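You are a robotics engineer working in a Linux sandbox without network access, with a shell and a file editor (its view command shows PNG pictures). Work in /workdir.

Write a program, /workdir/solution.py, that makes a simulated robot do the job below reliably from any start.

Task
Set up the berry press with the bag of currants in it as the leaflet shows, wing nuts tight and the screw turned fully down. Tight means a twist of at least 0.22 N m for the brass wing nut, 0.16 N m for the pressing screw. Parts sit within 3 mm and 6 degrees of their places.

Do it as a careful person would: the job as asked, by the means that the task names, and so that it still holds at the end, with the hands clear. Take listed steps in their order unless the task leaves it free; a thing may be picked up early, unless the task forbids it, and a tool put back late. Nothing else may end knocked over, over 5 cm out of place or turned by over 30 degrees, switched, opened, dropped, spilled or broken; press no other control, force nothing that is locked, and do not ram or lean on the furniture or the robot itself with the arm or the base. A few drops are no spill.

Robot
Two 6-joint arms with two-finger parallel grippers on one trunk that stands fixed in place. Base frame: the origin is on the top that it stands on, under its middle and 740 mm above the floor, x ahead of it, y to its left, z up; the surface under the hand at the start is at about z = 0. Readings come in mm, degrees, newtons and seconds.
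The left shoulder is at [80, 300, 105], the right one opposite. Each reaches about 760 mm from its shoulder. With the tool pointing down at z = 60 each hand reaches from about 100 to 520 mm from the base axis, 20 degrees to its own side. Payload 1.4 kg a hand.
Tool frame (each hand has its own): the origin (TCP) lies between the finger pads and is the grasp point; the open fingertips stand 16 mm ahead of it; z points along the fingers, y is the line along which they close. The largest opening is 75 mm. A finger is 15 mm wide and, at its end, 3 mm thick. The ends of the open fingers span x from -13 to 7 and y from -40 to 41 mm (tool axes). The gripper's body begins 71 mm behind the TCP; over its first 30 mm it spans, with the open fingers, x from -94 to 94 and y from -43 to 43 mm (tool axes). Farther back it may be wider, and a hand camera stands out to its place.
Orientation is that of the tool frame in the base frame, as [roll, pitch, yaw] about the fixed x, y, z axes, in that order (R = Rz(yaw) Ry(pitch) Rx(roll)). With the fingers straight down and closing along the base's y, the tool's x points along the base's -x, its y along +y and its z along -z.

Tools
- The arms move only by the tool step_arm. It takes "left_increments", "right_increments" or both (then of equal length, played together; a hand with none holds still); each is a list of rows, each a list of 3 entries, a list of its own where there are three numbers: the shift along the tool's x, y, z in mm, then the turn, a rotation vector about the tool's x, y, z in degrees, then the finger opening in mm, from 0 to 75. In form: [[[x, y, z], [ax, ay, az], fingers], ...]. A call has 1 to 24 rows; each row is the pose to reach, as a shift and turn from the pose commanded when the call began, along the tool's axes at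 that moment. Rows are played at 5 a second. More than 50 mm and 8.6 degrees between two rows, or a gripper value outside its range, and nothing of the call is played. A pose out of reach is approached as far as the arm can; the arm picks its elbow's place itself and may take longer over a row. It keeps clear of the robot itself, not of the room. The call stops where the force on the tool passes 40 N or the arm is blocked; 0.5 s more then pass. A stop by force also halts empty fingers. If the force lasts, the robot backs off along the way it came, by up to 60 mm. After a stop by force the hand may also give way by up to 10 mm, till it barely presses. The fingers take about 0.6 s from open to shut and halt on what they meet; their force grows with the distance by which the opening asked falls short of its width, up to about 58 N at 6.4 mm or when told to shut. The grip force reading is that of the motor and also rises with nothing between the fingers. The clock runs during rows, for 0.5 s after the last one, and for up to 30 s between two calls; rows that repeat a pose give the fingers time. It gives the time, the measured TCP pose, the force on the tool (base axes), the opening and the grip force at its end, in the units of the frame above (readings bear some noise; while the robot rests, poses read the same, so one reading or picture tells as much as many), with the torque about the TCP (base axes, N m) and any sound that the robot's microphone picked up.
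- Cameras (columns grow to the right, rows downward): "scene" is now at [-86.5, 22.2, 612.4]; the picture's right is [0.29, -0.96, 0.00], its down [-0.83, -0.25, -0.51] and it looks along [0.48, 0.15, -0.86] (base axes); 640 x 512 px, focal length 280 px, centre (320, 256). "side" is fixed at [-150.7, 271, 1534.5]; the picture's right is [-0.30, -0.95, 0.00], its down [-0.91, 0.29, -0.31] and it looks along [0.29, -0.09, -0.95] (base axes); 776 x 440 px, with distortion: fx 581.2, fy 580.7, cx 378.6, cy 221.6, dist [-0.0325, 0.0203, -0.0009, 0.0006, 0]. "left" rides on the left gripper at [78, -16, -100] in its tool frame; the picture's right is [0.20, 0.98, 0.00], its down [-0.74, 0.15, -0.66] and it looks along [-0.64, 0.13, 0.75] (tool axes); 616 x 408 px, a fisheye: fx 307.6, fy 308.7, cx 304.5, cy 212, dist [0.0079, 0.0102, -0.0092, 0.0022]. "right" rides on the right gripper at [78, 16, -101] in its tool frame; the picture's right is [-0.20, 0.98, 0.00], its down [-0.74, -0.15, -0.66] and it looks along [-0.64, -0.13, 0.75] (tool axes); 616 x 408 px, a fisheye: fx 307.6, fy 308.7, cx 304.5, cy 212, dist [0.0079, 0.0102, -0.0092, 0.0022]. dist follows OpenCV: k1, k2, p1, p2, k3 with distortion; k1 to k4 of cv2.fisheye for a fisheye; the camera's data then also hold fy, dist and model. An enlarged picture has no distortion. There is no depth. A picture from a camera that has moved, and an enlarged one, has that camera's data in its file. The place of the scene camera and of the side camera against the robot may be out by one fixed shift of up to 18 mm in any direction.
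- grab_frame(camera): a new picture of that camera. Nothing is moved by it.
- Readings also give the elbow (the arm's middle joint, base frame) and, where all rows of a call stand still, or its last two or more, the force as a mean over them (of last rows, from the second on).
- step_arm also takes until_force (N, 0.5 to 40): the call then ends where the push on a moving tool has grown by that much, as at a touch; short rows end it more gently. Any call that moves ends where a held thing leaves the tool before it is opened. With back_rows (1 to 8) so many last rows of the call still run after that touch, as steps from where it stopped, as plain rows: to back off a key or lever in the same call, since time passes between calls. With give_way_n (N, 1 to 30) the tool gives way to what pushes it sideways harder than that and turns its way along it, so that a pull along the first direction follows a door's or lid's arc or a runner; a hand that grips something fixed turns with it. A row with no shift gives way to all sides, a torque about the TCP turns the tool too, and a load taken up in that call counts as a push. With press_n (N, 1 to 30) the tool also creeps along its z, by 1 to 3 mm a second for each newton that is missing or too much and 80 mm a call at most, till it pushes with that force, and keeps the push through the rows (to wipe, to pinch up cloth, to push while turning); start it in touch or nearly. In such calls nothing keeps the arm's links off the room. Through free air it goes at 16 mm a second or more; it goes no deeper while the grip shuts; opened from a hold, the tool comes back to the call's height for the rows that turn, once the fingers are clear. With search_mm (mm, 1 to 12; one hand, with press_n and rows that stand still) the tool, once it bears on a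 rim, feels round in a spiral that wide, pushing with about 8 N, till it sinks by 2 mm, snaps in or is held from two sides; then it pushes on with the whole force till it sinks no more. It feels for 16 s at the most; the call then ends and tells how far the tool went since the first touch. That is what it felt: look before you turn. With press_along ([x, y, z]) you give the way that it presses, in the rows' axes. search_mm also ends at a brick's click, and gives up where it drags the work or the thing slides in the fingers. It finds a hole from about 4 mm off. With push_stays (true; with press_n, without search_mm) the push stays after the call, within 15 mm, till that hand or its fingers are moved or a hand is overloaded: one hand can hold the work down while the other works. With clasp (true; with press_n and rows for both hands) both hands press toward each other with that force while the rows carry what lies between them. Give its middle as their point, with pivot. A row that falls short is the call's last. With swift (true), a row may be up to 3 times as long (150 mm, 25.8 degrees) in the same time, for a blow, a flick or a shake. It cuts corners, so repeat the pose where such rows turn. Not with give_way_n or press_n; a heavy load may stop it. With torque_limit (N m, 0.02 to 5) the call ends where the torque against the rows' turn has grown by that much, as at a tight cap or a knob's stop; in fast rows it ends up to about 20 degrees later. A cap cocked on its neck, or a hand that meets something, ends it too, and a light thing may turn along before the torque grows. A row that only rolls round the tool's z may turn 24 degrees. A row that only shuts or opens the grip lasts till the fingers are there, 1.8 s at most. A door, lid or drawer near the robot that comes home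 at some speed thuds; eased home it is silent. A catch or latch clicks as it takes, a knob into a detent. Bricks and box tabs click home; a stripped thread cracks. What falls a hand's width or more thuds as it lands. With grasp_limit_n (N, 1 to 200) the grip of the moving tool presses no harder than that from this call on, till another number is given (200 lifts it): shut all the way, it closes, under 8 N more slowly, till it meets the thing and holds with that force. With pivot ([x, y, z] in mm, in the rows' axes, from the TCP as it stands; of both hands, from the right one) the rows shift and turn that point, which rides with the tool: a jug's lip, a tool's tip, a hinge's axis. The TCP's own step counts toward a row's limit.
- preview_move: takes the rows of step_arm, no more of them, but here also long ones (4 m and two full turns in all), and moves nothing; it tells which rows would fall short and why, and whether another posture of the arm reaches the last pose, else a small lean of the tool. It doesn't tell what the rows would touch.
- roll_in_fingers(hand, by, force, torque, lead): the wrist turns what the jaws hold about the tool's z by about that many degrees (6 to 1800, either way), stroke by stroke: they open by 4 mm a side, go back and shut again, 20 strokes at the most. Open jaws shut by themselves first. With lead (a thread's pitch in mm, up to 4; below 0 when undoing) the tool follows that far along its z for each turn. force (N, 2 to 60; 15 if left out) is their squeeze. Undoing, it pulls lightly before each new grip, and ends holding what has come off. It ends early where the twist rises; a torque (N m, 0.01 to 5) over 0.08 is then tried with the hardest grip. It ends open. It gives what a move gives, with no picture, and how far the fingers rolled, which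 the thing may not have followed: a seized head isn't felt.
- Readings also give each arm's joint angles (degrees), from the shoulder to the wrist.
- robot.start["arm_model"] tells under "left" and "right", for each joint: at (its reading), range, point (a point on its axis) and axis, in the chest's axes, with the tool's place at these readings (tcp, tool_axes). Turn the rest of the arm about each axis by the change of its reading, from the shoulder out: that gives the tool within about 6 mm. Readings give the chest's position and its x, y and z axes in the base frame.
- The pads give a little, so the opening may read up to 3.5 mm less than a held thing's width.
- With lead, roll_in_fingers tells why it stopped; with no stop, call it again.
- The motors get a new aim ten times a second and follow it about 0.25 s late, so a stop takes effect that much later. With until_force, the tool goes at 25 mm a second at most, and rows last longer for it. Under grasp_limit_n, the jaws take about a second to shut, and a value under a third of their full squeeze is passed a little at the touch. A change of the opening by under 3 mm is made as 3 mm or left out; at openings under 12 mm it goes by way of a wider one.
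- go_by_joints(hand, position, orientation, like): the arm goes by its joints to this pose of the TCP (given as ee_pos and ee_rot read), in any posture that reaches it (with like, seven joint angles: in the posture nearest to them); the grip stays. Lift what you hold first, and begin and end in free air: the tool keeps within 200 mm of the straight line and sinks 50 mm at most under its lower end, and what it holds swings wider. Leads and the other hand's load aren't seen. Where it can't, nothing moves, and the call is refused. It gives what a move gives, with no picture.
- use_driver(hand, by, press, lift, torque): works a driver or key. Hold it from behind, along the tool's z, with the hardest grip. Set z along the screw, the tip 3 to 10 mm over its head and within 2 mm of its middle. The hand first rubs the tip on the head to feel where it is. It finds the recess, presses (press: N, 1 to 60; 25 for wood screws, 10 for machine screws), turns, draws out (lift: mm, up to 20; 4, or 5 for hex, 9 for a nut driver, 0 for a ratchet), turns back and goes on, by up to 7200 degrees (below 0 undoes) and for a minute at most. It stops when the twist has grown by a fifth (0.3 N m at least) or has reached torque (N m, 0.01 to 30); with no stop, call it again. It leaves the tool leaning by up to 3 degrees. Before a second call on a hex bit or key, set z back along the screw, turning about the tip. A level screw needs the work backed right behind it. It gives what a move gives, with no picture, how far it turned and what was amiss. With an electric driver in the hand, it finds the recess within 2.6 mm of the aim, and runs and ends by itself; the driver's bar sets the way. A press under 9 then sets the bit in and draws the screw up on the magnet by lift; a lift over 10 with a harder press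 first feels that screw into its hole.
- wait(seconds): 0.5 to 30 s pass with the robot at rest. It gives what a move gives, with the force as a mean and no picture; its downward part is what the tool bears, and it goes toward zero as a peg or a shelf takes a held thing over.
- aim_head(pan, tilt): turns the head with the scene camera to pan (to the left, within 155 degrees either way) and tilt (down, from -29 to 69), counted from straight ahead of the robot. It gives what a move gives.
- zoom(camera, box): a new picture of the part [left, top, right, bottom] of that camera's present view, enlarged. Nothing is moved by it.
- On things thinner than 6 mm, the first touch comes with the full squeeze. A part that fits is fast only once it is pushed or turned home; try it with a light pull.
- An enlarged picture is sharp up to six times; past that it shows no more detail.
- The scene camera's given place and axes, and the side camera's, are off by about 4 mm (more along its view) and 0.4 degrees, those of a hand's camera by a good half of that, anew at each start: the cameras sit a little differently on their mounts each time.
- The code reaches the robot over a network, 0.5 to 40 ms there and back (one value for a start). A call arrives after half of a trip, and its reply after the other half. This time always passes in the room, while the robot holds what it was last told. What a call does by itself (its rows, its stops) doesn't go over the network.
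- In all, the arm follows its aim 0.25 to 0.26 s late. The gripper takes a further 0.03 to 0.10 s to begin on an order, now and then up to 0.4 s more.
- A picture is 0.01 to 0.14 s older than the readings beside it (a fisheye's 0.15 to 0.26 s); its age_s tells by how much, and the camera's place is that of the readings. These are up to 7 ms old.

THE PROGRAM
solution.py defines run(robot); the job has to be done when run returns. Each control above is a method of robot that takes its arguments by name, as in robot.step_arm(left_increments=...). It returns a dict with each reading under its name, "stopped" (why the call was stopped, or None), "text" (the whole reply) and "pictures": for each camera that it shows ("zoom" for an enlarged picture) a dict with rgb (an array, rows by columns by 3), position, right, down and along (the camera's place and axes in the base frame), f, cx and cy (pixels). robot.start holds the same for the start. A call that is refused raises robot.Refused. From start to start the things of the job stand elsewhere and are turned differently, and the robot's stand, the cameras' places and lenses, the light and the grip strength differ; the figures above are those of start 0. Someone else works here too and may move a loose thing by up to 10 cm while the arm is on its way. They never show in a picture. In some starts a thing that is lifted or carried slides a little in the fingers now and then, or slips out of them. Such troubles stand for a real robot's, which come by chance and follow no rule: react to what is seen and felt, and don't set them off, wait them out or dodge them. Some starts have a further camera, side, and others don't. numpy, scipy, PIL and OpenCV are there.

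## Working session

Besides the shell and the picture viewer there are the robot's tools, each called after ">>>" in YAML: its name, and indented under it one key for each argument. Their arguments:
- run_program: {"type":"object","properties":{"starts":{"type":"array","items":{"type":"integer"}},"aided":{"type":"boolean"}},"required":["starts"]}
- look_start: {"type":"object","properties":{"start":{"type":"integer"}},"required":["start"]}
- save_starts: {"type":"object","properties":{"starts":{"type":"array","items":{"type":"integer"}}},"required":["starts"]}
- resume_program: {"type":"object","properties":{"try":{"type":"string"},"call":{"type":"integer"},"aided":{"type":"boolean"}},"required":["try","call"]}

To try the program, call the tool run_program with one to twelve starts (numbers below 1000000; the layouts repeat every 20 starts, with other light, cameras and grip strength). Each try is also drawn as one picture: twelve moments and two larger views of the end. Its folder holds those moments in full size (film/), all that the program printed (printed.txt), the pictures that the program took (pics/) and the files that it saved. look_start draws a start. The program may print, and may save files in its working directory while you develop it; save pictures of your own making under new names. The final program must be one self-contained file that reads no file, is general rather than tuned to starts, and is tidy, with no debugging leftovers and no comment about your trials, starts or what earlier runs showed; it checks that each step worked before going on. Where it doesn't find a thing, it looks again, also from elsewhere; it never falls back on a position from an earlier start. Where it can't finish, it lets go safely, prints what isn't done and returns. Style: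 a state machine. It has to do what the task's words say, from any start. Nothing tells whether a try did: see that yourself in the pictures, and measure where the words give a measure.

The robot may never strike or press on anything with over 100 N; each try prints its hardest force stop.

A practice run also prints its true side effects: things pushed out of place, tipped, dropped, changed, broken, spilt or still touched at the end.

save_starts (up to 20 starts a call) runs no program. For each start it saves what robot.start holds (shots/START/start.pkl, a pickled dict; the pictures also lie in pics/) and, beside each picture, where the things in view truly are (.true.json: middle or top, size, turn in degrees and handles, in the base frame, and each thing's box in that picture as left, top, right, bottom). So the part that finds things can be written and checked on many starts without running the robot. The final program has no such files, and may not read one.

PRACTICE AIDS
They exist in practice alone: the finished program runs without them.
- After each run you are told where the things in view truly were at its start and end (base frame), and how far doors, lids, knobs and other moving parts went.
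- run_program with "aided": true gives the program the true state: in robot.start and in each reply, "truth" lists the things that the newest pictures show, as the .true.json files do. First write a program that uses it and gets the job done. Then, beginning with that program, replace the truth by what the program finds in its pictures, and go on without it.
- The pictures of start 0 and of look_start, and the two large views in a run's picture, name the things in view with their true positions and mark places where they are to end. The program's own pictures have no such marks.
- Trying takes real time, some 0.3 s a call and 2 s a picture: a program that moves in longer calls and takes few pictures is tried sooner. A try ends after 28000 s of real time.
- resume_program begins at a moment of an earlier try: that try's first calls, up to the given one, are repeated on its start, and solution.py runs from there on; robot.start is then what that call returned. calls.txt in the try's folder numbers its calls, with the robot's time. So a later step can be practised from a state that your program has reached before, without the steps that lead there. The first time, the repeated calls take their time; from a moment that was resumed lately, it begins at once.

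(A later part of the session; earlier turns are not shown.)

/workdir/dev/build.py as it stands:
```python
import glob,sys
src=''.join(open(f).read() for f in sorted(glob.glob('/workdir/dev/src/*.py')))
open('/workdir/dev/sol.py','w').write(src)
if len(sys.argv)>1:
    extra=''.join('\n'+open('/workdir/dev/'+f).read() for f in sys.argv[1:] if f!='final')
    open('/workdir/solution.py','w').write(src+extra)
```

```bash
cd /workdir/dev; cat t33.py; echo ------; cat t35.py; echo -----; cat offl.py; echo ----; cat x_dev.py; cat cf; cat t5.py
```

```text
from offl import *
import sys
j=state(sys.argv[1],int(sys.argv[2])); b=j.belief; name=sys.argv[3]
T=b.pose(name); print(T[:3]); k=kind_of(name); G=grasps_of(name.split()[0])
for h in SIDE:
    room=Room(b,h,[name]); st=raised(T@symmetries(k),[25,0])
    c0=stances(b,h,st,G).min(0); c1=stances(b,h,st,G,room).min(0)
    print(h,'reach',np.isfinite(c0).sum(),'clear',np.isfinite(c1).sum())
    for g,c in zip(G,c0):
        if np.isfinite(c):
            row=stances(b,h,st,[g])[:,0].argmin(); tool=st[row,-1]@g.tool
            q=b.joints_for(h,np.array([tool,back_off(tool,20,g.rise),back_off(tool,40,g.rise)]))
            print('  ',g.frame[:3,3].round(),g.lean,f'c{c:.1f}','dir',tool[:3,2],'clr',room.clearance(q,g.opening).round())
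------
from t5 import *
import sys
def chain(j,name):
    b=j.belief; txt=''; j.take_hand=lambda h:None; j.troubles.clear(); b.joints={h:park_joints(h) for h in SIDE}
    for it in range(5):
        try: j.plan()
        except Trouble: txt+='NONE'; break
        m=j.move; h=m.hand; txt+=f"{h[0]}{m.grasp.lean}w{m.grasp.width:.0f}({m.cost:.0f})"
        if Room(b,h).route(b.joints_for(h,j.grasping(HOVER)),m.grasp.opening) is None: txt+='[NOPICK]'
        b.joints[h]=b.joints_for(h,shift(z=m.lift)@j.grasping())
        r=Room(b,h,[j.name]).route(b.joints_for(h,j.target(j.way[0])@m.grasp.tool),m.grasp.width,apply(inv(m.grasp.tool),kind_of(name).shape.cloud(7)))
        txt+='[NOWAY]' if r is None else f"^{max(b.frames(h,q)[-1][2,3] for p in r for q in p):.0f}"
        b.joints[h]=park_joints(h)
        if m.final: break
        b.put(j.name,'table',m.seat,np.zeros(6)); txt+=f'>{tilt_of(m.seat):.0f}>'
    return txt
if __name__=='__main__':
  for a in sys.argv[1:]:
    run,n,name=a.split(':'); j=state(run.replace('/','_start'),int(n)); t0=time.time()
    if name=='grid' and j.belief.pose(name)[2,2]<0: p=j.belief.places[name]; p.remainder=p.remainder@shift(z=16)@turn(X,180)
    print(a,chain(j,name),round(time.time()-t0))
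-----
from sol import *
import sol,pickle,time,json,glob
from sheet import sheet
np.set_printoptions(precision=2,suppress=True,linewidth=170)
def truth(s):
    th={}
    for f in glob.glob(f'/workdir/shots/{s%20}/pics/*.true.json'):
        for t in json.load(open(f))['things']: th[(t['name'],tuple(t['centre']))]=t
    out={}
    for t in th.values():
        n=t['name']; k=[k for k in('holder','grid','half','pin','bag','disc','yoke','nut','screw','leaflet','basin') if k in n][0]
        c=t['centre']; T=shift(c[0],c[1])@turn(Z,t['yaw'])
        if k in('grid','yoke'): T=T@turn(Z,90)
        if k=='half': T=T@turn(Z,180)@shift(-26.5)
        if k=='pin': T=T@shift(z=6)
        if k=='screw': T=T@KINDS['screw'].rests[0]@shift(z=-43) if t['tilt']>45 else T@shift(z=6)
        if k=='screw' and t['tilt']>45: T[2,3]=6.6
        if k=='leaflet': T=T@turn(Z,90)@shift(-96)
        if k in('half','pin','nut'): k+=' 2' if k+' 1' in out else ' 1'
        out[k]=T
    return out
class FakeRig:
    def __init__(s,b): s.belief=b; s.gap={h:75 for h in SIDE}
def mkpic(d):
    p=Picture.__new__(Picture); p.__dict__.update(d); p.camera='scene'; return p
def draw(eyes,pic,names=None,scale=1):
    b=eyes.belief; im=cv2.resize(pic.rgb,None,fx=scale,fy=scale,interpolation=cv2.INTER_CUBIC).copy()
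    for n in names or b.places:
        T=inv(b.eye(pic))@b.pose(n); f=Fit(pic,kind_of(n).shape,T,np.zeros((6,6)),eyes.cover(pic,[n]))
        for u,v in ((f.trace(T)[1]+.5)*scale-.5).round().astype(int): im[v,u]=(0,255,255)
    return im
def load(s):
    L=pickle.load(open(f'/workdir/runs/006_start{s}/log.pkl','rb'))[:-1]
    b=Belief(); b.joints=L[0][2]; return b,Eyes(FakeRig(b)),{t:mkpic(d) for t,d,_ in L}
STARTS=[0,1,2,3,4,6,7,8,10,13,15,17]
import os
class _U(pickle.Unpickler):
    def persistent_load(s,i): return None if i=='robot' else getattr(sol,i[2:])
def state(run,n=None):
    fs=sorted(glob.glob(f'/workdir/runs/{run}/st/*.pkl')); fs=[f for f in fs if n is None or int(os.path.basename(f)[:4])<=n]
    return _U(open(fs[-1],'rb')).load()
def picture(run,n):
    f=glob.glob(f'/workdir/runs/{run}/pics/{n:03d}_*.json')[0]; d=json.load(open(f)); d['rgb']=cv2.imread(f[:-4]+'png')[:,:,::-1].copy()
    c=f[:-5].split('_')[-1]; return Picture('scene' if c=='zoom' else c,d)
----
# ======================= development hooks
import pickle as _pk, time as _tm, glob as _gl, os as _os, sys as _sys, types as _ty, traceback as _tb, json as _js
np.set_printoptions(precision=1,suppress=True,linewidth=200)
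_CFG=_js.load(open('/workdir/dev/cfg.json'))
_LOG=open('log.txt','w',buffering=1); _S={'n':0,'t':0.,'pic':0}
def log(*a): print(f"[{_S['n']} {_S['t']:.0f}]",*a,file=_LOG)
def _f(v): return ' '.join(f'{x:.1f}' for x in v)
class _Proxy:
    def __init__(s,r): s._r=r; s.start=r.start; s.Refused=r.Refused
    def __getattr__(s,k):
        def call(**a):
            if k=='step_arm' and _S.get('drop') is not None:
                key=[x for x in a if x.endswith('increments')][0]; rows=a[key]
                if _S['drop']>=len(rows): _S['drop']-=len(rows)
                else:
                    n=_S.pop('drop'); rows=(rows+[rows[-1]]*3)[:n+3]; rows=[[r[0],r[1],(_S['open'] if i>=n else 0.)] for i,r in enumerate(rows)][:24]
                    s._r.step_arm(**{key:rows}); r=s._r.step_arm(**{key:[[[0,0,0],[0,0,0],_S['open']]]*2+[[[0,0,0],[0,0,0],0.]]*4}); _S['n']+=2; _S['t']=r['time']
                    r['stopped']='forced: held thing left'; log('  > FORCED DROP @',_f(r[key.split('_')[0]+'_ee_pos']),'gap',r[key.split('_')[0]+'_finger_gap']); return r
            r=getattr(s._r,k)(**a); _S['n']+=1
            _S['t']=r.get('time',_S['t'])
            if r.get('truth'): _S['truth']=r['truth']
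            if k not in('grab_frame','zoom','aim_head'):
                h=a.get('hand') or ('left' if 'left_increments' in a else 'right'); rows=a.get(h+'_increments')
                opt=' '.join(f'{x}={np.round(y,2) if not isinstance(y,str) else y}' for x,y in a.items() if not x.endswith('increments'))
                extra=[l for l in r['text'].split('\n') if l and not l.startswith(('left_','right_','time','chest','head','left joints allow','right joints allow'))]
                log('  >',k,h[0],(f'{len(rows)}r {_f(rows[-1][0])} | {_f(rows[-1][1])} g{rows[-1][2]:.0f}' if rows else ''),opt or '','@',_f(r[h+'_ee_pos']),'F',_f(r[h+'_ft_force']),'M',' '.join(f'{x:.2f}' for x in r[h+'_moment']),'gap',r[h+'_finger_gap'],r[h+'_grasp_force'],(r['stopped'] or '')[:130],' / '.join(l for l in extra if not l.startswith(('stopped in','stops so far')))[:300])
            return r
        return call
def _draw(eyes,pic,name,tag):
    b=eyes.belief; im=pic.rgb.copy()
    if name in b.places:
        T=inv(b.eye(pic))@b.pose(name); f=Fit(pic,kind_of(name).shape,T,np.zeros((6,6)),eyes.cover(pic,[name]))
        for u,v in f.trace(T)[1].round().astype(int): im[v,u]=(0,255,255)
    _os.makedirs('ov',exist_ok=True); cv2.imwrite(f"ov/{_S['n']:04d}_{name.replace(' ','')}_{tag}.jpg",im[:,:,::-1],[1,92])
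_m0,_ab0,_id0=Eyes.match,Eyes.absorb,Eyes.identify
def _match(s,p,n):
    r=_m0(s,p,n); _S['m']=r; return r
def _absorb(s,*m): _S['m']=m; return _ab0(s,*m)
def _seer(f0):
    def _measure(s,p,n,*a,**k):
        ok=f0(s,p,n,*a,**k); f,pose=_S['m'][:2]; b=s.belief; par=b.places[n].parent
        c=shift(*kind_of(n).shape.centre)
        log('    see',p.camera[0],n,'OK' if ok else 'NO',f'q{f.quality:.2f} n{f.points} inn {_f(untwist(inv(pose@c)@f.pose@c))}' if f else '',f'| on {par} {_f(b.value(n))}',f"| press {_f(untwist(b.relative(n,'press')))}" if 'press' in b.places and n!='press' and norm(b.relative(n,'press')[:2,3])<125 else f'| at {_f(b.pose(n)[:3,3])}')
        if _CFG.get('draw') and (n not in('press',) or not ok or _CFG['draw']>1): _draw(s,p,n,'ok' if ok else 'no')
        return ok
    return _measure
def _identify(s,n,v):
    _id0(s,n,v); log('    identify',n,(f"q{_S['m'][0].quality:.2f} " if _S['m'][0] else '')+_f(s.belief.middle(n)) if n in s.belief.places else 'NO')
_sift0,_disc0,_tint0=Eyes.sift,Eyes.discover,Eyes.tint
def _sift(s,n,g):
    r=_sift0(s,n,g)
    if _S.get('disc') and g: log('      sift',' | '.join(f"{x.score:.2f}{'L' if x.leaning else ''} q{x.quality:.2f} t{tilt_of(x.pose):.0f} {' '.join(f'{v:.0f}' for v in apply(x.pose,[kind_of(n).shape.centre])[0])}" for x in sorted(g,key=lambda x:-x.score-x.quality)[:4]))
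    return r
def _discover(s,n,p,pt):
    _S['disc']=1; t=_tm.time()
    if _CFG.get('keepd',1):
        _os.makedirs('kp',exist_ok=True)
        q=Picture.__new__(Picture); q.__dict__.update({k:x for k,x in p.__dict__.items() if k not in('image','edges','light','colours')})
        with open(f"kp/d{_S['n']:04d}.pkl",'wb') as f: _P(f).dump((s.belief,dict(s.rig.gap),q,n,pt))
    ok=_disc0(s,n,p,pt); _S['disc']=0; log('    discover',p.camera[0],n,_f(pt),f"FOUND {_f(s.belief.middle(n))} tilt {tilt_of(s.belief.pose(n)):.0f}" if ok else 'NO',f'{_tm.time()-t:.0f}s'); _draw(s,p,n,'disc'); return ok
def _tint(s,p,n):
    t=_tint0(s,p,n); log('      tint',n,f'{t:.2f}'); return t
Eyes.sift,Eyes.discover,Eyes.tint=_sift,_discover,_tint
_ho0=Belief.hand_on
def _hand_on(s,name,parent,*a):
    _ho0(s,name,parent,*a); _S.pop('drop',None); j=_S['job']; dropped=j.__dict__.setdefault('dropped',set())
    if parent in SIDE and j.way is not CORRECTION and j.title not in dropped and _CFG.get('drops'):
        rg=np.random.default_rng([_S['start'],len(j.done),_CFG.get('seed',0)]); dropped.add(j.title)
        if rg.random()<_CFG['drops'].get(j.kind,0): _S['drop']=int(rg.integers(*_CFG.get('droprows',(3,30)))); _S['open']=float(min(j.move.grasp.width+22,75))
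Belief.hand_on=_hand_on
if _CFG.get('noturn'):
    def _skip(s): s.done[s.title]=s.name; return s.plan
    Job.prepare_nut=Job.prepare_screw=_skip
Eyes.match,Eyes.absorb,Eyes.identify,Eyes.measure,Eyes.follow=_match,_absorb,_identify,_seer(Eyes.measure),_seer(Eyes.follow)
class _P(_pk.Pickler):
    def persistent_id(s,o):
        if isinstance(o,_Proxy): return 'robot'
        if isinstance(o,type) and globals().get(o.__name__) is o and o.__module__==__name__: return 'c:'+o.__name__
class _U(_pk.Unpickler):
    def persistent_load(s,i): return s.robot if i=='robot' else globals()[i[2:]]
def _save(job,state):
    _os.makedirs('st',exist_ok=True); rig=job.rig; reply=rig.reply; rig.reply={k:v for k,v in reply.items() if k!='pictures'}
    view=rig.view; v=Picture.__new__(Picture); v.__dict__.update({k:x for k,x in view.__dict__.items() if k not in('image','edges','light','colours')}); v.rgb=None; rig.view=v
    with open(f"st/{_S['n']:04d}_{_S['t']:.2f}_{state}.pkl",'wb') as f: _P(f).dump(job)
    rig.reply,rig.view=reply,view
def _wrap_state(name):
    f0=getattr(Job,name)
    def f(s,*a):
        if not a:
            _S['job']=s
            if name=='release': _S.pop('drop',None)
            if _S.get('saved')!=_S['n'] and _sys._getframe(1).f_code.co_name=='run': _save(s,name); _S['saved']=_S['n']
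            m=s.move
            log('==',name,'|',s.step.title if s.step else 'END',s.name,(f'{m.hand} lean {m.grasp.lean} w{m.grasp.width} cost {m.cost:.1f} final {m.final}' if m and name=='approach' else ''),f'wall {_tm.time()-_S["w"]:.0f}')
            if name=='plan' and len(s.done)>=_CFG.get('stop',99): return None
        try: return f0(s,*a)
        except Trouble as e: log('!! Trouble',e); raise
    f.__name__=name; setattr(Job,name,f)
for _n in _CFG['states']:
    if hasattr(Job,_n): _wrap_state(_n)
_p0=Rig.picture
def _picture(s,c):
    p=_p0(s,c)
    if _CFG.get('keep') and c!='scene':
        _os.makedirs('kp',exist_ok=True)
        with open(f"kp/{_S['n']:04d}.pkl",'wb') as f: _P(f).dump((s.belief,dict(s.gap),p))
    return p
Rig.picture=_picture
def run(robot):
    _S['start']=int(_os.getcwd().split('_start')[-1].split('_')[0]); _S['w']=_tm.time(); r=_Proxy(robot); t=robot.start['time']; _S['t']=t
    try:
        if t<0.5: job=Job(r); job.run()
        else:
            start=_os.getcwd().split('_start')[-1].split('_')[0]; best=None
            for f in sorted(_gl.glob(f'/workdir/runs/*_start{start}/st/*.pkl')+_gl.glob(f'/workdir/runs/*_start{start}_*/st/*.pkl')):
                n,tt,state=_os.path.basename(f)[:-4].split('_',2)
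                if abs(float(tt)-t)<0.9 and int(n)==_CFG.get('call',int(n)):
                    u=_U(open(f,'rb')); u.robot=r; j=u.load()
                    d=sum(norm(j.rig.read[h][:3,3]-robot.start[h+'_ee_pos']) for h in SIDE if h+'_ee_pos' in robot.start)+abs(float(tt)-t)
                    if best is None or d<=best[0]: best=(d,f,j,int(n),state)
            d,f,job,_S['n'],state=best; log('resumed',f,d); state=_CFG.get('state') or state
            job.__dict__.setdefault('attempts',Counter()); job.belief.__dict__.setdefault('last_seen',{})
            for k,v in _CFG.get('set',{}).items(): job.__dict__.setdefault(k,eval(v))
            job.begin=getattr(job,state) if hasattr(job,state) else _ty.MethodType(globals()[state],job); b=job.begin; del job.begin
            Job.begin=lambda s:b(); job.run()
    except Exception as e: log(_tb.format_exc()); print(repr(e)[:200])
    log('FINAL',{k:_f(untwist(job.belief.relative(v,'press'))) for k,v in job.done.items()})
    print('done',len(job.done),dict(job.troubles),dict(job.corrections),f"sim {_S['t']:.0f} wall {_tm.time()-_S['w']:.0f} calls {_S['n']} rss {__import__('resource').getrusage(0).ru_maxrss>>10}")
#!/usr/bin/env python3
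import json,sys
c=json.load(open('/workdir/dev/cfg.json'))
for k in ('call','state','set','drops','noturn','seed','droprows'): c.pop(k,None)
c['stop']=99
for a in sys.argv[1:]:
    k,v=a.split('=',1)
    try: c[k]=json.loads(v)
    except ValueError: c[k]=v
json.dump(c,open('/workdir/dev/cfg.json','w'))
from offl import *
import sys
PR={0:(350,150),1:(300,-100),2:(350,250),3:(350,50),4:(350,200),5:(350,-50),6:(350,150),7:(350,-250),8:(350,250),9:(350,50),10:(350,-50),11:(300,0),12:(350,50),13:(350,-50),14:(350,50),15:(350,-150),16:(350,-50),17:(350,200),18:(350,200),19:(350,-50)}
def world(s):
    b=Belief(); b.joints={h:park_joints(h) for h in SIDE}
    for n,T in truth(s).items(): b.put(n,'table',T,np.zeros(6))
    b.put('press','table',shift(*PR[s]),np.zeros(6))
    for n in ('pin 1','pin 2','screw'):
        if n in b.places and 'holder' in b.places and tilt_of(b.pose(n))<10: b.put(n,'holder',b.relative(n,'holder'),np.zeros(6))
    return b
def job(b):
    j=Job.__new__(Job); j.belief=b; j.done={}; j.seats={}; j.attempts=Counter(); j.banned=[]; j.troubles=Counter(); j.corrections=Counter(); j.take_hand=lambda h:None; return j
def walk(s,only='all',b=None):
    b=b or world(s); j=job(b); t0=time.time(); out=[]
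    for step in STEPS:
        k=step.kind; txt=''; n=next(n for n in PARTS if n.startswith(k) and n not in j.done.values())
        if not any(x.startswith(k) and x not in j.done.values() for x in b.places): out.append(n+' ?'); j.done[step.title]=n; j.seats[step.title]=step.seat; b.put(n,'press',step.seat,np.zeros(6)); continue
        for it in range(4 if only=='all' or k in only else 0):
            try: j.plan()
            except Trouble: txt+='NONE'; break
            m=j.move; n=j.name; h=m.hand
            txt+=f"{h[0]}{m.grasp.lean}"+(f"w{m.grasp.width:.0f}z{m.grasp.frame[2,3]:.0f}" if k in('grid','screw') else '')+f"({m.cost:.1f})"
            if Room(b,h).route(b.joints_for(h,j.grasping(HOVER)),m.grasp.opening) is None: txt+='[NOPICK]'
            b.joints[h]=b.joints_for(h,shift(z=m.lift)@j.grasping())
            r=Room(b,h,[n]).route(b.joints_for(h,j.target(j.way[0])@m.grasp.tool),m.grasp.width,apply(inv(m.grasp.tool),kind_of(n).shape.cloud(7)))
            txt+='[NOWAY]' if r is None else ''
            b.joints[h]=park_joints(h)
            if m.final: break
            b.put(n,'table',m.seat,np.zeros(6)); txt+='>'
        b.put(n,'press',step.seat,np.zeros(6)); j.name=n
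        if step.travel and txt:
            try:
                t=(plan_strokes if k=='nut' else plan_stirring)(b,n,step.travel); txt+=f"/{t.hand[0]}{t.first-t.last:.0f}"
                j.turning=t; j.hand=t.hand
                q=b.joints_for(t.hand,t.tools(shift(*b.pose(n)[:3,3])@shift(z=ENTRY_HEIGHT),t.entry))
                if joint_room(q)<2 or Room(b,t.hand).route(q,54*(k=='nut')) is None: txt+='[NOENTRY]'
            except Trouble: txt+='/NOTURN'
        b.put(n,'press',step.seat@shift(z=-step.travel),np.zeros(6)); j.done[step.title]=n; j.seats[step.title]=step.seat
        if txt: out.append(k[:2]+':'+txt)
    print(s,' '.join(out),round(time.time()-t0),flush=True)
if __name__=='__main__':
  for s in map(int,sys.argv[2:]): walk(s,sys.argv[1])
```

```bash
cd /workdir/dev; ./cf; python3 build.py x_dev.py; cat cfg.json | cut -c1-100; export OMP_NUM_THREADS=1; time python3 t5.py all 0 1 2 3 2>&1 | tail -20
```

```text
{"draw": 1, "stop": 99, "states": ["survey", "calibrate", "sweep", "plan", "approach", "grasp", "car
0 gr:l8w57z7(2.4) ha:l24(2.5) ha:l24(1.4) pi:l40(2.0) pi:l48(3.4) ba:l24(1.0) di:l16(0.7) yo:r48(4.0) nu:l32(3.6)/l120 nu:r32(3.0)/l120 sc:r32w13z43(5.6)/l0 25
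1 gr:l16w57z7(2.3) ha:l24(1.3) ha:r24(1.9) pi:r24(1.4) pi:r32(1.7) ba:r24(1.1) di:r16(0.7) yo:r24(2.7) nu:l24(2.3)/l120 nu:l48(3.3)/r120 sc:r-12w13z43(8.8)>l40w13z43(5.1)/r0 26
2 gr:l32w28z7(4.4) ha:l16(1.2) ha:l16(4.3)>l24(1.3) pi:l32(1.4) pi:l24(1.4) ba:l24(1.0) di:l16(0.7) yo:l40(4.1) nu:l24(2.7)/l120 nu:r40(2.7)/l120 sc:r0w13z43(9.5)>l32w13z43(6.1)/l0 22
3 gr:l8w57z7(2.7) ha:l16(1.0) ha:l24(1.7) pi:r32(1.8) pi:l56(4.6) ba:l24(1.2) di:l24(1.0) yo:r32(2.2) nu:l24(1.8)/l120 nu:r32(2.1)/r120 sc:r0w12z77(7.1)>l24w13z43(3.2)/l0 21
real	1m34.098s
user	1m31.734s
sys	0m2.149s
```

>>> run_program:
  starts: [64,66,67,65,69,60]

```text
start 64: the program ran to its end; ended at 1139 s after 822 calls; force stops 0; side effects: none; picture: runs/036_start64/film.png
truly, at the start (base frame, mm): wooden drain grid middle [487.0, 546.0, 8.0], turned 178.0 degrees; stave basket half middle [221.0, 305.0, 45.0], turned 9.0 degrees; stave basket half middle [365.0, 442.0, 45.0], turned 2.0 degrees; brass-headed pin middle [371.0, -158.0, 47.0], turned -111.0 degrees; brass-headed pin middle [351.0, -210.0, 47.0], turned -111.0 degrees; tied bag of currants middle [511.0, 346.0, 37.0], turned 52.0 degrees; green pressing disc middle [130.0, 93.0, 14.0], turned -10.0 degrees; green yoke middle [537.0, -138.0, 9.0], turned 97.0 degrees; brass wing nut middle [474.0, 124.0, 11.0], turned 55.0 degrees; brass wing nut middle [504.0, 198.0, 11.0], turned -128.0 degrees; pressing screw middle [275.0, -49.0, 10.0], turned -175.0 degrees; pin holder middle [396.0, -197.0, 20.0], turned -111.0 degrees; berry press leaflet middle [699.0, 200.0, 133.0], turned -90.0 degrees
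truly, at the end (base frame, mm): wooden drain grid middle [350.0, 200.0, 38.0], turned 89.0 degrees; stave basket half middle [351.0, 174.0, 81.0], turned 90.0 degrees; stave basket half middle [351.0, 226.0, 81.0], turned -90.0 degrees; brass-headed pin middle [279.0, 200.0, 94.0], turned -73.0 degrees; brass-headed pin middle [423.0, 199.0, 94.0], turned -47.0 degrees; tied bag of currants middle [350.0, 199.0, 83.0], turned 52.0 degrees; green pressing disc middle [350.0, 199.0, 112.0], turned 51.0 degrees; green yoke middle [351.0, 199.0, 153.0], turned 90.0 degrees; brass wing nut middle [350.0, 300.0, 169.0], turned -5.0 degrees; brass wing nut middle [350.0, 100.0, 169.0], turned 142.0 degrees; pressing screw middle [351.0, 199.0, 170.0], turned 127.0 degrees
The press is set up.
done 11 {} {'left half': 2, 'right half': 2} sim 1139 wall 1678 calls 822 rss 438

start 66: the program ran to its end; ended at 1171 s after 796 calls; force stops 0; side effects: none; picture: runs/036_start66/film.png
truly, at the start (base frame, mm): wooden drain grid middle [417.0, 479.0, 8.0], turned -50.0 degrees; stave basket half middle [170.0, 334.0, 45.0], turned -11.0 degrees; stave basket half middle [238.0, 521.0, 45.0], turned -115.0 degrees; brass-headed pin middle [182.0, -124.0, 47.0], turned -102.0 degrees; brass-headed pin middle [170.0, -179.0, 47.0], turned -102.0 degrees; tied bag of currants middle [482.0, 284.0, 37.0], turned 34.0 degrees; green pressing disc middle [133.0, 114.0, 14.0], turned 6.0 degrees; green yoke middle [525.0, 45.0, 9.0], turned -70.0 degrees; brass wing nut middle [343.0, -11.0, 11.0], turned 35.0 degrees; brass wing nut middle [277.0, -42.0, 11.0], turned 43.0 degrees; pressing screw middle [416.0, -229.0, 10.0], turned 94.0 degrees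; pin holder middle [214.0, -160.0, 20.0], turned -102.0 degrees
truly, at the end (base frame, mm): wooden drain grid middle [350.0, 150.0, 38.0], turned -90.0 degrees; stave basket half middle [351.0, 124.0, 81.0], turned 91.0 degrees; stave basket half middle [349.0, 176.0, 81.0], turned -89.0 degrees; brass-headed pin middle [278.0, 149.0, 94.0], turned -65.0 degrees; brass-headed pin middle [422.0, 151.0, 94.0], turned -45.0 degrees; tied bag of currants middle [350.0, 150.0, 83.0], turned 35.0 degrees; green pressing disc middle [350.0, 151.0, 112.0], turned 37.0 degrees; green yoke middle [350.0, 150.0, 153.0], turned -90.0 degrees; brass wing nut middle [350.0, 50.0, 169.0], turned 34.0 degrees; brass wing nut middle [350.0, 250.0, 169.0], turned 68.0 degrees; pressing screw middle [350.0, 150.0, 170.0], turned 112.0 degrees
The press is set up.
done 11 {} {'left half': 1, 'yoke': 1} sim 1171 wall 1605 calls 796 rss 494

start 67: the program ran to its end; ended at 1582 s after 962 calls; force stops 0; side effects: none; picture: runs/036_start67/film.png
truly, at the start (base frame, mm): wooden drain grid middle [501.0, -200.0, 8.0], turned 142.0 degrees; stave basket half middle [180.0, -154.0, 45.0], turned 121.0 degrees; stave basket half middle [262.0, 71.0, 45.0], turned 80.0 degrees; brass-headed pin middle [272.0, -610.0, 47.0], turned -99.0 degrees; brass-headed pin middle [263.0, -666.0, 47.0], turned -99.0 degrees; tied bag of currants middle [484.0, 195.0, 37.0], turned -147.0 degrees; green pressing disc middle [200.0, -389.0, 14.0], turned 31.0 degrees; green yoke middle [497.0, -670.0, 9.0], turned 135.0 degrees; brass wing nut middle [378.0, -465.0, 11.0], turned -103.0 degrees; brass wing nut middle [550.0, -373.0, 11.0], turned -142.0 degrees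; pressing screw middle [96.0, -614.0, 10.0], turned -101.0 degrees; pin holder middle [305.0, -644.0, 20.0], turned -99.0 degrees; must basin middle [690.0, 230.0, 43.0], turned -90.0 degrees
truly, at the end (base frame, mm): wooden drain grid middle [351.0, -250.0, 38.0], turned -91.0 degrees; stave basket half middle [350.0, -224.0, 81.0], turned -89.0 degrees; stave basket half middle [351.0, -276.0, 81.0], turned 91.0 degrees; brass-headed pin middle [279.0, -252.0, 94.0], turned -45.0 degrees; brass-headed pin middle [423.0, -250.0, 94.0], turned -45.0 degrees; tied bag of currants middle [351.0, -250.0, 83.0], turned 106.0 degrees; green pressing disc middle [351.0, -250.0, 112.0], turned 106.0 degrees; green yoke middle [350.0, -250.0, 153.0], turned -90.0 degrees; brass wing nut middle [350.0, -350.0, 169.0], turned -23.0 degrees; brass wing nut middle [350.0, -150.0, 169.0], turned -156.0 degrees; pressing screw middle [350.0, -250.0, 170.0], turned 60.0 degrees
left half: the right arm was stopped: stopped in row 6 (right hand): the held thing left the tool; the commanded pose is now the measured one
left half: there is no clear way for the right arm
left half: there is no clear way for the right arm
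left half: the half has slipped out of the fingers
left half: the half does not go into its place
left half: the half does not go into its place
right half: the fingers shut to 0 mm, not on the half
right half: the fingers shut to 0 mm, not on the half
right half: the fingers shut to 0 mm, not on the half
The press is set up.
done 11 {'left half': 6, 'right half': 3} {'left half': 1, 'right half': 1} sim 1582 wall 2172 calls 962 rss 477

start 65: the program ran to its end; ended at 1192 s after 817 calls; force stops 0; side effects: none; picture: runs/036_start65/film.png
truly, at the start (base frame, mm): wooden drain grid middle [469.0, 412.0, 8.0], turned -70.0 degrees; stave basket half middle [261.0, 145.0, 45.0], turned -51.0 degrees; stave basket half middle [307.0, 370.0, 45.0], turned -1.0 degrees; brass-headed pin middle [213.0, -395.0, 47.0], turned -94.0 degrees; brass-headed pin middle [209.0, -451.0, 47.0], turned -94.0 degrees; tied bag of currants middle [512.0, 154.0, 37.0], turned -143.0 degrees; green pressing disc middle [134.0, -91.0, 14.0], turned -65.0 degrees; green yoke middle [494.0, -265.0, 9.0], turned 95.0 degrees; brass wing nut middle [486.0, -102.0, 11.0], turned -30.0 degrees; brass wing nut middle [303.0, -555.0, 11.0], turned -66.0 degrees; pressing screw middle [371.0, -282.0, 10.0], turned -28.0 degrees; pin holder middle [249.0, -426.0, 20.0], turned -94.0 degrees; must basin middle [690.0, 430.0, 43.0], turned -90.0 degrees; berry press leaflet middle [707.0, -33.0, 133.0], turned -89.0 degrees
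truly, at the end (base frame, mm): wooden drain grid middle [351.0, -50.0, 38.0], turned -91.0 degrees; stave basket half middle [350.0, -24.0, 81.0], turned -91.0 degrees; stave basket half middle [350.0, -76.0, 81.0], turned 90.0 degrees; brass-headed pin middle [422.0, -51.0, 94.0], turned -32.0 degrees; brass-headed pin middle [278.0, -50.0, 94.0], turned -15.0 degrees; tied bag of currants middle [349.0, -50.0, 83.0], turned -169.0 degrees; green pressing disc middle [350.0, -50.0, 112.0], turned -95.0 degrees; green yoke middle [350.0, -50.0, 153.0], turned 90.0 degrees; brass wing nut middle [350.0, -150.0, 169.0], turned -66.0 degrees; brass wing nut middle [350.0, 50.0, 169.0], turned 68.0 degrees; pressing screw middle [350.0, -50.0, 170.0], turned 77.0 degrees
The press is set up.
done 11 {} {'back pin': 1, 'front pin': 1} sim 1192 wall 1706 calls 817 rss 488

start 69: the program ran to its end; ended at 1143 s after 788 calls; force stops 0; side effects: none; picture: runs/036_start69/film.png
truly, at the start (base frame, mm): wooden drain grid middle [504.0, 431.0, 8.0], turned 3.0 degrees; stave basket half middle [117.0, 155.0, 45.0], turned 127.0 degrees; stave basket half middle [344.0, 494.0, 45.0], turned -95.0 degrees; brass-headed pin middle [201.0, -332.0, 47.0], turned -80.0 degrees; brass-headed pin middle [211.0, -387.0, 47.0], turned -80.0 degrees; tied bag of currants middle [387.0, 303.0, 37.0], turned 179.0 degrees; green pressing disc middle [176.0, -42.0, 14.0], turned 81.0 degrees; green yoke middle [406.0, -307.0, 9.0], turned -94.0 degrees; brass wing nut middle [541.0, -163.0, 11.0], turned -135.0 degrees; brass wing nut middle [500.0, 141.0, 11.0], turned -26.0 degrees; pressing screw middle [238.0, -194.0, 10.0], turned -114.0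 degrees; pin holder middle [244.0, -352.0, 20.0], turned -80.0 degrees; berry press leaflet middle [712.0, 80.0, 133.0], turned -90.0 degrees; must basin middle [690.0, 530.0, 43.0], turned -90.0 degrees
truly, at the end (base frame, mm): wooden drain grid middle [349.0, 50.0, 38.0], turned -90.0 degrees; stave basket half middle [350.0, 24.0, 81.0], turned 90.0 degrees; stave basket half middle [350.0, 76.0, 81.0], turned -90.0 degrees; brass-headed pin middle [422.0, 51.0, 94.0], turned -74.0 degrees; brass-headed pin middle [278.0, 50.0, 94.0], turned 16.0 degrees; tied bag of currants middle [349.0, 50.0, 83.0], turned 134.0 degrees; green pressing disc middle [350.0, 50.0, 112.0], turned 112.0 degrees; green yoke middle [350.0, 51.0, 153.0], turned -90.0 degrees; brass wing nut middle [350.0, -50.0, 169.0], turned -146.0 degrees; brass wing nut middle [350.0, 150.0, 169.0], turned -35.0 degrees; pressing screw middle [350.0, 51.0, 170.0], turned 113.0 degrees
The press is set up.
done 11 {} {'yoke': 1} sim 1143 wall 1627 calls 788 rss 475

start 60: the program ran to its end; ended at 1163 s after 824 calls; force stops 0; side effects: none; picture: runs/036_start60/film.png
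truly, at the start (base frame, mm): wooden drain grid middle [413.0, 452.0, 8.0], turned -98.0 degrees; stave basket half middle [258.0, 351.0, 45.0], turned 93.0 degrees; stave basket half middle [253.0, 495.0, 45.0], turned 85.0 degrees; brass-headed pin middle [248.0, -223.0, 47.0], turned -80.0 degrees; brass-headed pin middle [258.0, -279.0, 47.0], turned -80.0 degrees; tied bag of currants middle [484.0, 250.0, 37.0], turned 4.0 degrees; green pressing disc middle [298.0, -83.0, 14.0], turned 94.0 degrees; green yoke middle [535.0, -211.0, 9.0], turned -88.0 degrees; brass wing nut middle [68.0, -123.0, 11.0], turned 105.0 degrees; brass wing nut middle [414.0, -279.0, 11.0], turned 6.0 degrees; pressing screw middle [510.0, -7.0, 10.0], turned -31.0 degrees; pin holder middle [291.0, -245.0, 20.0], turned -80.0 degrees; berry press leaflet middle [703.0, 104.0, 133.0], turned -90.0 degrees
truly, at the end (base frame, mm): wooden drain grid middle [350.0, 151.0, 38.0], turned 90.0 degrees; stave basket half middle [350.0, 124.0, 81.0], turned 90.0 degrees; stave basket half middle [350.0, 177.0, 81.0], turned -90.0 degrees; brass-headed pin middle [278.0, 150.0, 94.0], turned -45.0 degrees; brass-headed pin middle [423.0, 150.0, 94.0], turned 0.0 degrees; tied bag of currants middle [351.0, 150.0, 83.0], turned 6.0 degrees; green pressing disc middle [350.0, 149.0, 112.0], turned 124.0 degrees; green yoke middle [350.0, 150.0, 153.0], turned -90.0 degrees; brass wing nut middle [350.0, 250.0, 169.0], turned -113.0 degrees; brass wing nut middle [350.0, 50.0, 169.0], turned 0.0 degrees; pressing screw middle [350.0, 150.0, 170.0], turned 101.0 degrees
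The press is set up.
done 11 {} {'right half': 2, 'left half': 2, 'yoke': 1} sim 1163 wall 1647 calls 824 rss 478
```

```bash
cd /workdir/dev; grep -E "FORCED|discover|Trouble|== (audit|search|approach|set_aside|hunt|recover)" /workdir/runs/036_start67/log.txt | cut -c1-170 | head -70
```

```text
[55 86] == approach | grid grid right lean 16 w56.7 cost 2.7 final True wall 128
[75 110] == approach | left half half 2 right lean 24 w6.4 cost 3.3 final True wall 179
[87 132] !! Trouble the right arm was stopped: stopped in row 6 (right hand): the held thing left the tool; the commanded pose is now the measured one
[87 132] == recover | left half half 2  wall 210
[88 134] == hunt | left half half 2  wall 212
[88 134] == search | left half half 2  wall 212
[91 137]     discover r half 2 227.2 -20.7 0.0 FOUND 124.5 -48.9 35.8 tilt 90 13s
[96 160] == audit | left half half 2  wall 248
[96 160] == approach | left half half 2 right lean 40 w6.4 cost 3.7 final True wall 255
[108 182] !! Trouble there is no clear way for the right arm
[108 182] == recover | left half half 2  wall 290
[110 193] !! Trouble there is no clear way for the right arm
[110 193] == recover | left half half 2  wall 311
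[111 204] == hunt | left half half 2  wall 318
[111 204] == search | left half half 2  wall 318
[114 210]     discover r half 2 122.8 -47.8 0.0 FOUND 128.5 -65.8 35.3 tilt 90 11s
[119 232] == audit | left half half 2  wall 355
[121 250] == approach | left half half 1 left lean 24 w6.4 cost 4.6 final False wall 377
[124 259] == hunt | left half half 1  wall 384
[124 259] == search | left half half 1  wall 384
[129 270]     discover s half 1 178.8 -159.7 0.0 FOUND 207.6 -172.2 45.0 tilt 0 7s
[134 286] == audit | left half half 1  wall 416
[134 286] == approach | left half half 1 right lean 16 w6.4 cost 4.6 final False wall 427
[142 308] !! Trouble the half has slipped out of the fingers
[142 308] == recover | left half half 1  wall 445
[143 309] == hunt | left half half 1  wall 446
[143 309] == search | left half half 1  wall 446
[146 316]     discover s half 1 207.8 -172.5 0.0 FOUND 200.3 -176.3 45.0 tilt 0 5s
[152 333] == audit | left half half 1  wall 474
[152 333] == approach | left half half 1 right lean 16 w6.4 cost 4.7 final False wall 486
[166 365] !! Trouble the half does not go into its place
[166 365] == recover | left half half 1  wall 528
[175 373] !! Trouble the half does not go into its place
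[175 373] == recover | left half half 1  wall 545
[177 375] == set_aside | left half half 1  wall 548
[187 405] == approach | left half half 1 left lean 56 w6.4 cost 5.0 final True wall 588
[222 457] == approach | right half half 2 right lean 40 w6.4 cost 8.1 final False wall 662
[237 476] !! Trouble the fingers shut to 0 mm, not on the half
[237 476] == recover | right half half 2  wall 685
[242 490] == approach | right half half 2 right lean 48 w6.4 cost 8.4 final False wall 701
[257 514] !! Trouble the fingers shut to 0 mm, not on the half
[257 514] == recover | right half half 2  wall 725
[262 528] == approach | right half half 2 right lean 32 w6.4 cost 8.4 final False wall 744
[277 552] !! Trouble the fingers shut to 0 mm, not on the half
[277 552] == recover | right half half 2  wall 770
[283 566] == approach | right half half 2 right lean 56 w6.4 cost 8.7 final False wall 787
[301 606] == approach | right half half 2 right lean 32 w6.4 cost 2.0 final True wall 832
[340 646] == approach | front pin pin 2 right lean 32 w14.8 cost 1.4 final True wall 901
[373 685] == approach | left half half 1 right lean 16 w6.4 cost 1.1 final True wall 969
[390 700] == approach | right half half 2 right lean 16 w6.4 cost 1.4 final True wall 999
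[407 716] == approach | back pin pin 1 right lean 24 w14.8 cost 1.4 final True wall 1025
[446 766] == approach | bag bag left lean 16 w17 cost 3.7 final False wall 1109
[465 796] == approach | bag bag right lean 24 w17 cost 1.0 final True wall 1145
[488 828] == approach | disc disc right lean 16 w37 cost 0.8 final True wall 1192
[510 853] == approach | yoke yoke right lean 40 w33.8 cost 4.2 final True wall 1234
[539 885] == approach | left nut nut 1 right lean 24 w21 cost 2.0 final True wall 1291
[700 1160] == approach | right nut nut 2 right lean 24 w21 cost 2.4 final True wall 1641
[861 1447] == approach | screw screw right lean 16 w11.8 cost 9.5 final False wall 1989
[863 1451] == hunt | screw screw  wall 1992
[863 1451] == search | screw screw  wall 1992
[866 1456]     discover r screw 179.4 -770.6 0.0 NO 2s
[868 1460]     discover s screw 179.4 -770.6 0.0 NO 2s
[870 1466]     discover r screw 179.4 -770.6 0.0 NO 1s
[872 1472]     discover r screw 179.4 -770.6 0.0 FOUND 94.6 -609.4 4.8 tilt 95 1s
[877 1483] == audit | screw screw  wall 2026
[877 1483] == approach | screw screw right lean 32 w13.4 cost 6.9 final True wall 2026
```

View /workdir/runs/036_start67/film.png

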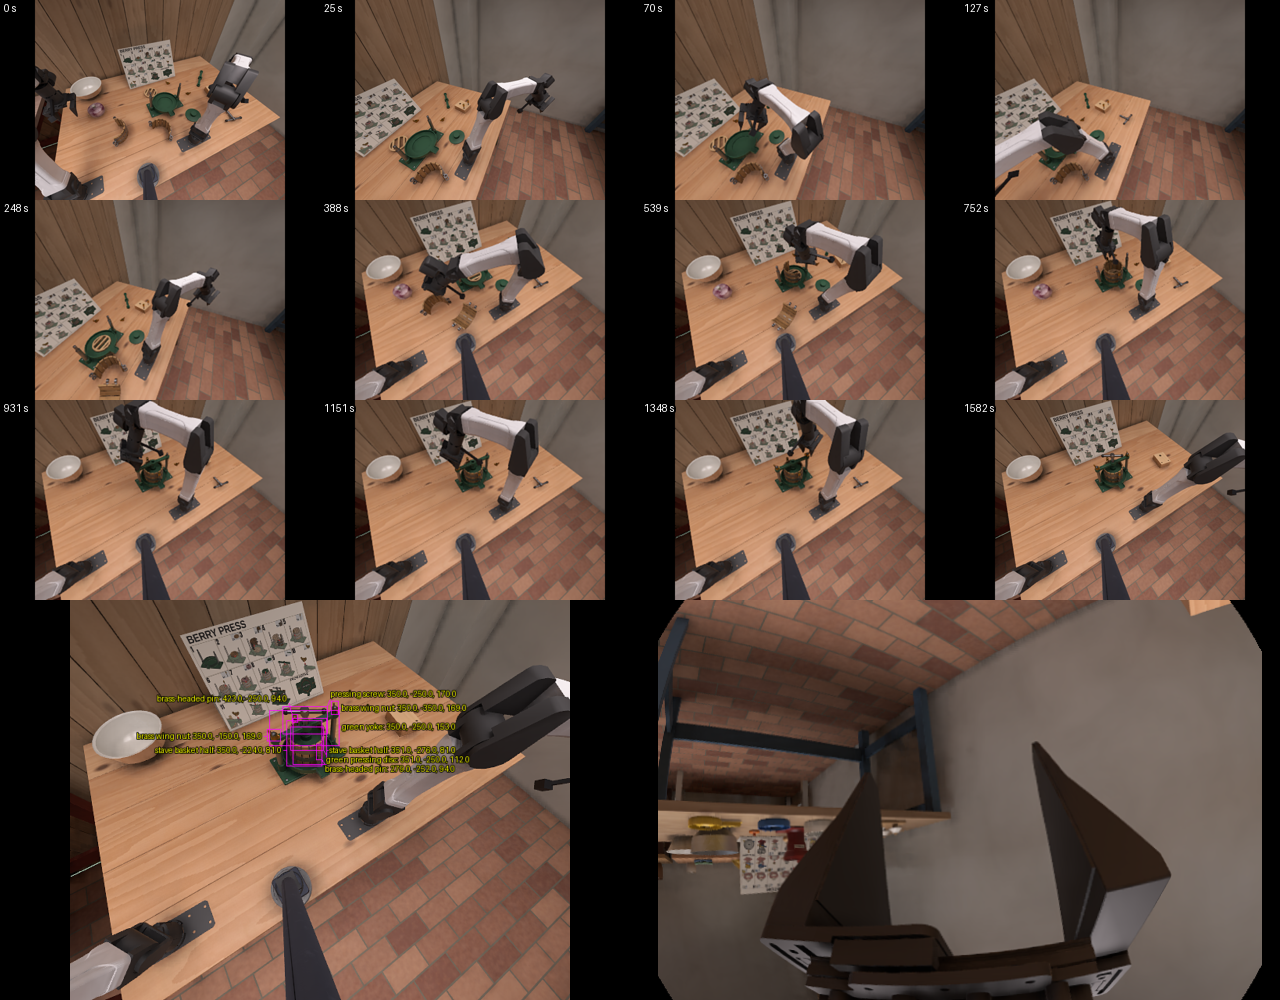

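```bash
cd /workdir/dev; W=210 ./lg 036_start67 75 88; echo ...; W=210 ./lg 036_start67 96 112 tint
```

```text
[75 110] see r press OK q0.68 n339 inn 0.2 -0.9 0.5 -0.1 0.1 -0.1 | at 348.9 -249.0 0.0
[75 110] see r grid OK q0.76 n788 inn 0.3 0.7 -0.0 -0.2 0.2 -0.2 | press -0.3 -0.8 29.7 0.3 0.3 -179.9
[75 110] == plan | left half grid wall 173
[75 110] == approach | left half half 2 right lean 24 w6.4 cost 3.3 final True wall 179
[76 120] >r 13r -299.5 93.7 44.4 | -14.9 -5.7 -43.4 g22 @ 240.0 39.1 139.7 F -3.5 -4.1 -1.9 M 0.00 0.06 -0.05 gap 22.0 0.0 
[77 120] see r half 2 OK q0.74 n850 inn 0.3 -2.3 -0.2 -0.2 0.0 0.3 | at 264.4 96.8 0.0
[77 120] == grasp | left half half 2 wall 189
[78 122] >r 4r 3.4 -0.2 23.7 | -0.2 0.0 -0.6 g22 @ 236.2 43.4 117.1 F 0.3 -0.8 0.6 M -0.02 0.01 0.01 gap 22.0 0.0 
[79 122] see r half 2 OK q0.74 n877 inn -0.4 -1.6 -0.5 0.0 0.0 0.2 | at 263.5 97.1 0.0
[80 123] >r 5r 2.4 0.2 19.2 | 0.1 0.1 -0.1 g22 @ 231.5 47.4 96.9 F 1.9 2.7 0.7 M -0.02 0.02 0.05 gap 22.0 0.1 
[81 123] see r half 2 OK q0.72 n875 inn -0.2 -0.3 0.4 0.0 0.1 0.0 | at 263.3 97.1 0.0
[82 124] >r 2r -0.4 0.2 -1.0 | 0.1 0.1 0.2 g22 @ 231.8 47.8 97.4 F -0.3 -0.1 -0.5 M 0.01 0.03 0.03 gap 22.0 0.0 
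[83 124] see r half 2 OK q0.72 n871 inn -0.1 -0.0 -0.0 0.0 0.0 -0.1 | at 263.3 97.1 0.0
[84 126] >r 3r 0.0 0.0 0.0 g0 grasp_limit_n=60 @ 231.1 48.0 98.7 F -1.7 -2.9 0.1 M 0.05 0.04 0.04 gap 6.2 55.9 
[85 127] >r 4r -10.1 0.5 -22.9 g0 @ 230.7 46.5 122.4 F -1.1 -3.2 -3.6 M 0.02 0.09 0.03 gap 6.2 56.3 
[86 127] see r half 2 OK q0.73 n772 inn 1.0 -0.9 0.4 0.3 0.6 0.3 | at 261.8 96.1 24.0
[86 127] == carry | left half half 2 wall 201
[87 132] >r 24r 182.6 120.1 -160.4 | 62.2 -5.4 148.3 g0 @ 195.1 -31.7 229.7 F 0.9 1.3 -0.9 M 0.03 0.01 0.03 gap 0.0 42.5 STOP 6 (right hand): the held thing left the tool; the commanded pose is now the measured
[87 132] !! Trouble the right arm was stopped: STOP 6 (right hand): the held thing left the tool; the commanded pose is now the measured one
[87 132] == recover | left half half 2 wall 210
[88 134] > wait r seconds=1 @ 195.1 -31.5 229.6 F 0.2 0.5 -0.6 M 0.00 -0.03 -0.01 gap 0.0 42.1 
[88 134] == hunt | left half half 2 wall 212
[88 134] == search | left half half 2 wall 212
...
[96 160] see r half 2 OK q0.71 n1193 inn -0.3 -0.5 2.3 -0.3 -0.5 -0.1 | at 168.8 -41.7 61.6
[96 160] == audit | left half half 2 wall 248
[96 160] == plan | left half half 2 wall 248
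[96 160] == approach | left half half 2 right lean 40 w6.4 cost 3.7 final True wall 255
[97 172] >r 24r 103.0 -2.9 -7.2 | 26.9 -34.2 -163.2 g22 @ 20.6 -104.2 177.8 F -0.2 -0.5 1.6 M -0.02 0.04 -0.01 gap 22.9 0.1 
[98 175] >r 10r 42.0 43.8 72.1 | -6.9 34.5 -38.8 g22 @ 59.8 -105.7 92.3 F -0.9 -0.7 1.5 M 0.00 0.00 -0.03 gap 22.9 0.1 
[99 175] see r half 2 OK q0.71 n877 inn -0.1 -0.4 -0.0 -0.1 0.2 -0.3 | at 169.0 -41.5 61.5
[99 175] == grasp | left half half 2 wall 269
[100 177] >r 4r -10.7 5.7 20.4 | 0.3 0.0 -0.4 g22 @ 68.0 -101.9 68.9 F -2.7 0.5 0.7 M -0.03 0.02 -0.03 gap 22.9 0.0 
[101 177] see r half 2 OK q0.70 n895 inn -0.2 -0.3 0.6 -0.1 0.1 -0.3 | at 168.9 -41.4 61.5
[102 178] >r 4r -7.2 4.2 15.6 | 0.5 0.1 0.1 g22 @ 74.6 -99.8 53.4 F -0.9 -0.9 2.5 M -0.07 0.18 -0.05 gap 22.9 0.1 
[103 178] see r half 2 OK q0.71 n855 inn 0.8 -0.2 -0.5 0.0 0.0 -0.1 | at 169.2 -41.5 61.5
[104 179] >r 2r 0.1 0.0 1.1 | 0.2 0.1 0.1 g22 @ 75.1 -99.6 53.2 F -4.8 -1.3 4.5 M -0.24 0.78 0.01 gap 22.6 0.0 
[105 179] see r half 2 OK q0.70 n865 inn -0.4 -0.0 -0.0 0.1 -0.0 -0.1 | at 169.3 -41.5 61.5
[106 181] >r 3r 0.0 0.0 -0.0 g0 grasp_limit_n=60 @ 75.6 -99.7 53.0 F 1.3 -2.5 1.9 M 0.03 0.06 -0.01 gap 6.5 56.2 
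[107 182] >r 4r 17.5 -10.3 -14.5 g0 @ 74.3 -98.9 73.9 F 0.0 0.3 -3.9 M -0.01 0.10 -0.01 gap 6.5 56.1 
[108 182] see r half 2 OK q0.71 n817 inn 0.1 0.4 0.2 -0.5 -0.2 -1.6 | at 168.0 -41.9 80.3
[108 182] == carry | left half half 2 wall 280
[108 182] !! Trouble there is no clear way for the right arm
[108 182] == recover | left half half 2 wall 290
[109 182] see r half 2 OK q0.71 n813 inn 0.1 0.1 0.2 0.0 -0.2 0.0 | at 167.9 -42.1 80.0
[110 193] >r 4r 10.5 -6.2 -8.7 g0 @ 75.2 -99.2 90.4 F -1.0 0.1 -1.3 M -0.01 0.06 -0.04 gap 0.0 43.0 STOP 4 (right hand): the held thing left the tool; the commanded pose is now the measured one 
[110 193] == carry | left half half 2 wall 302
[110 193] !! Trouble there is no clear way for the right arm
[110 193] == recover | left half half 2 wall 311
[111 204] > wait r seconds=1 @ 75.1 -99.3 90.3 F 0.4 1.1 -0.2 M 0.00 0.02 -0.02 gap 0.0 43.7 
[111 204] == hunt | left half half 2 wall 318
[111 204] == search | left half half 2 wall 318
[112 209] >r 22r 115.9 33.7 -25.8 | -37.9 -31.3 79.0 g0 @ 131.6 -172.1 172.5 F -0.5 -0.1 -3.4 M 0.04 -0.03 0.01 gap 0.0 43.1 
```

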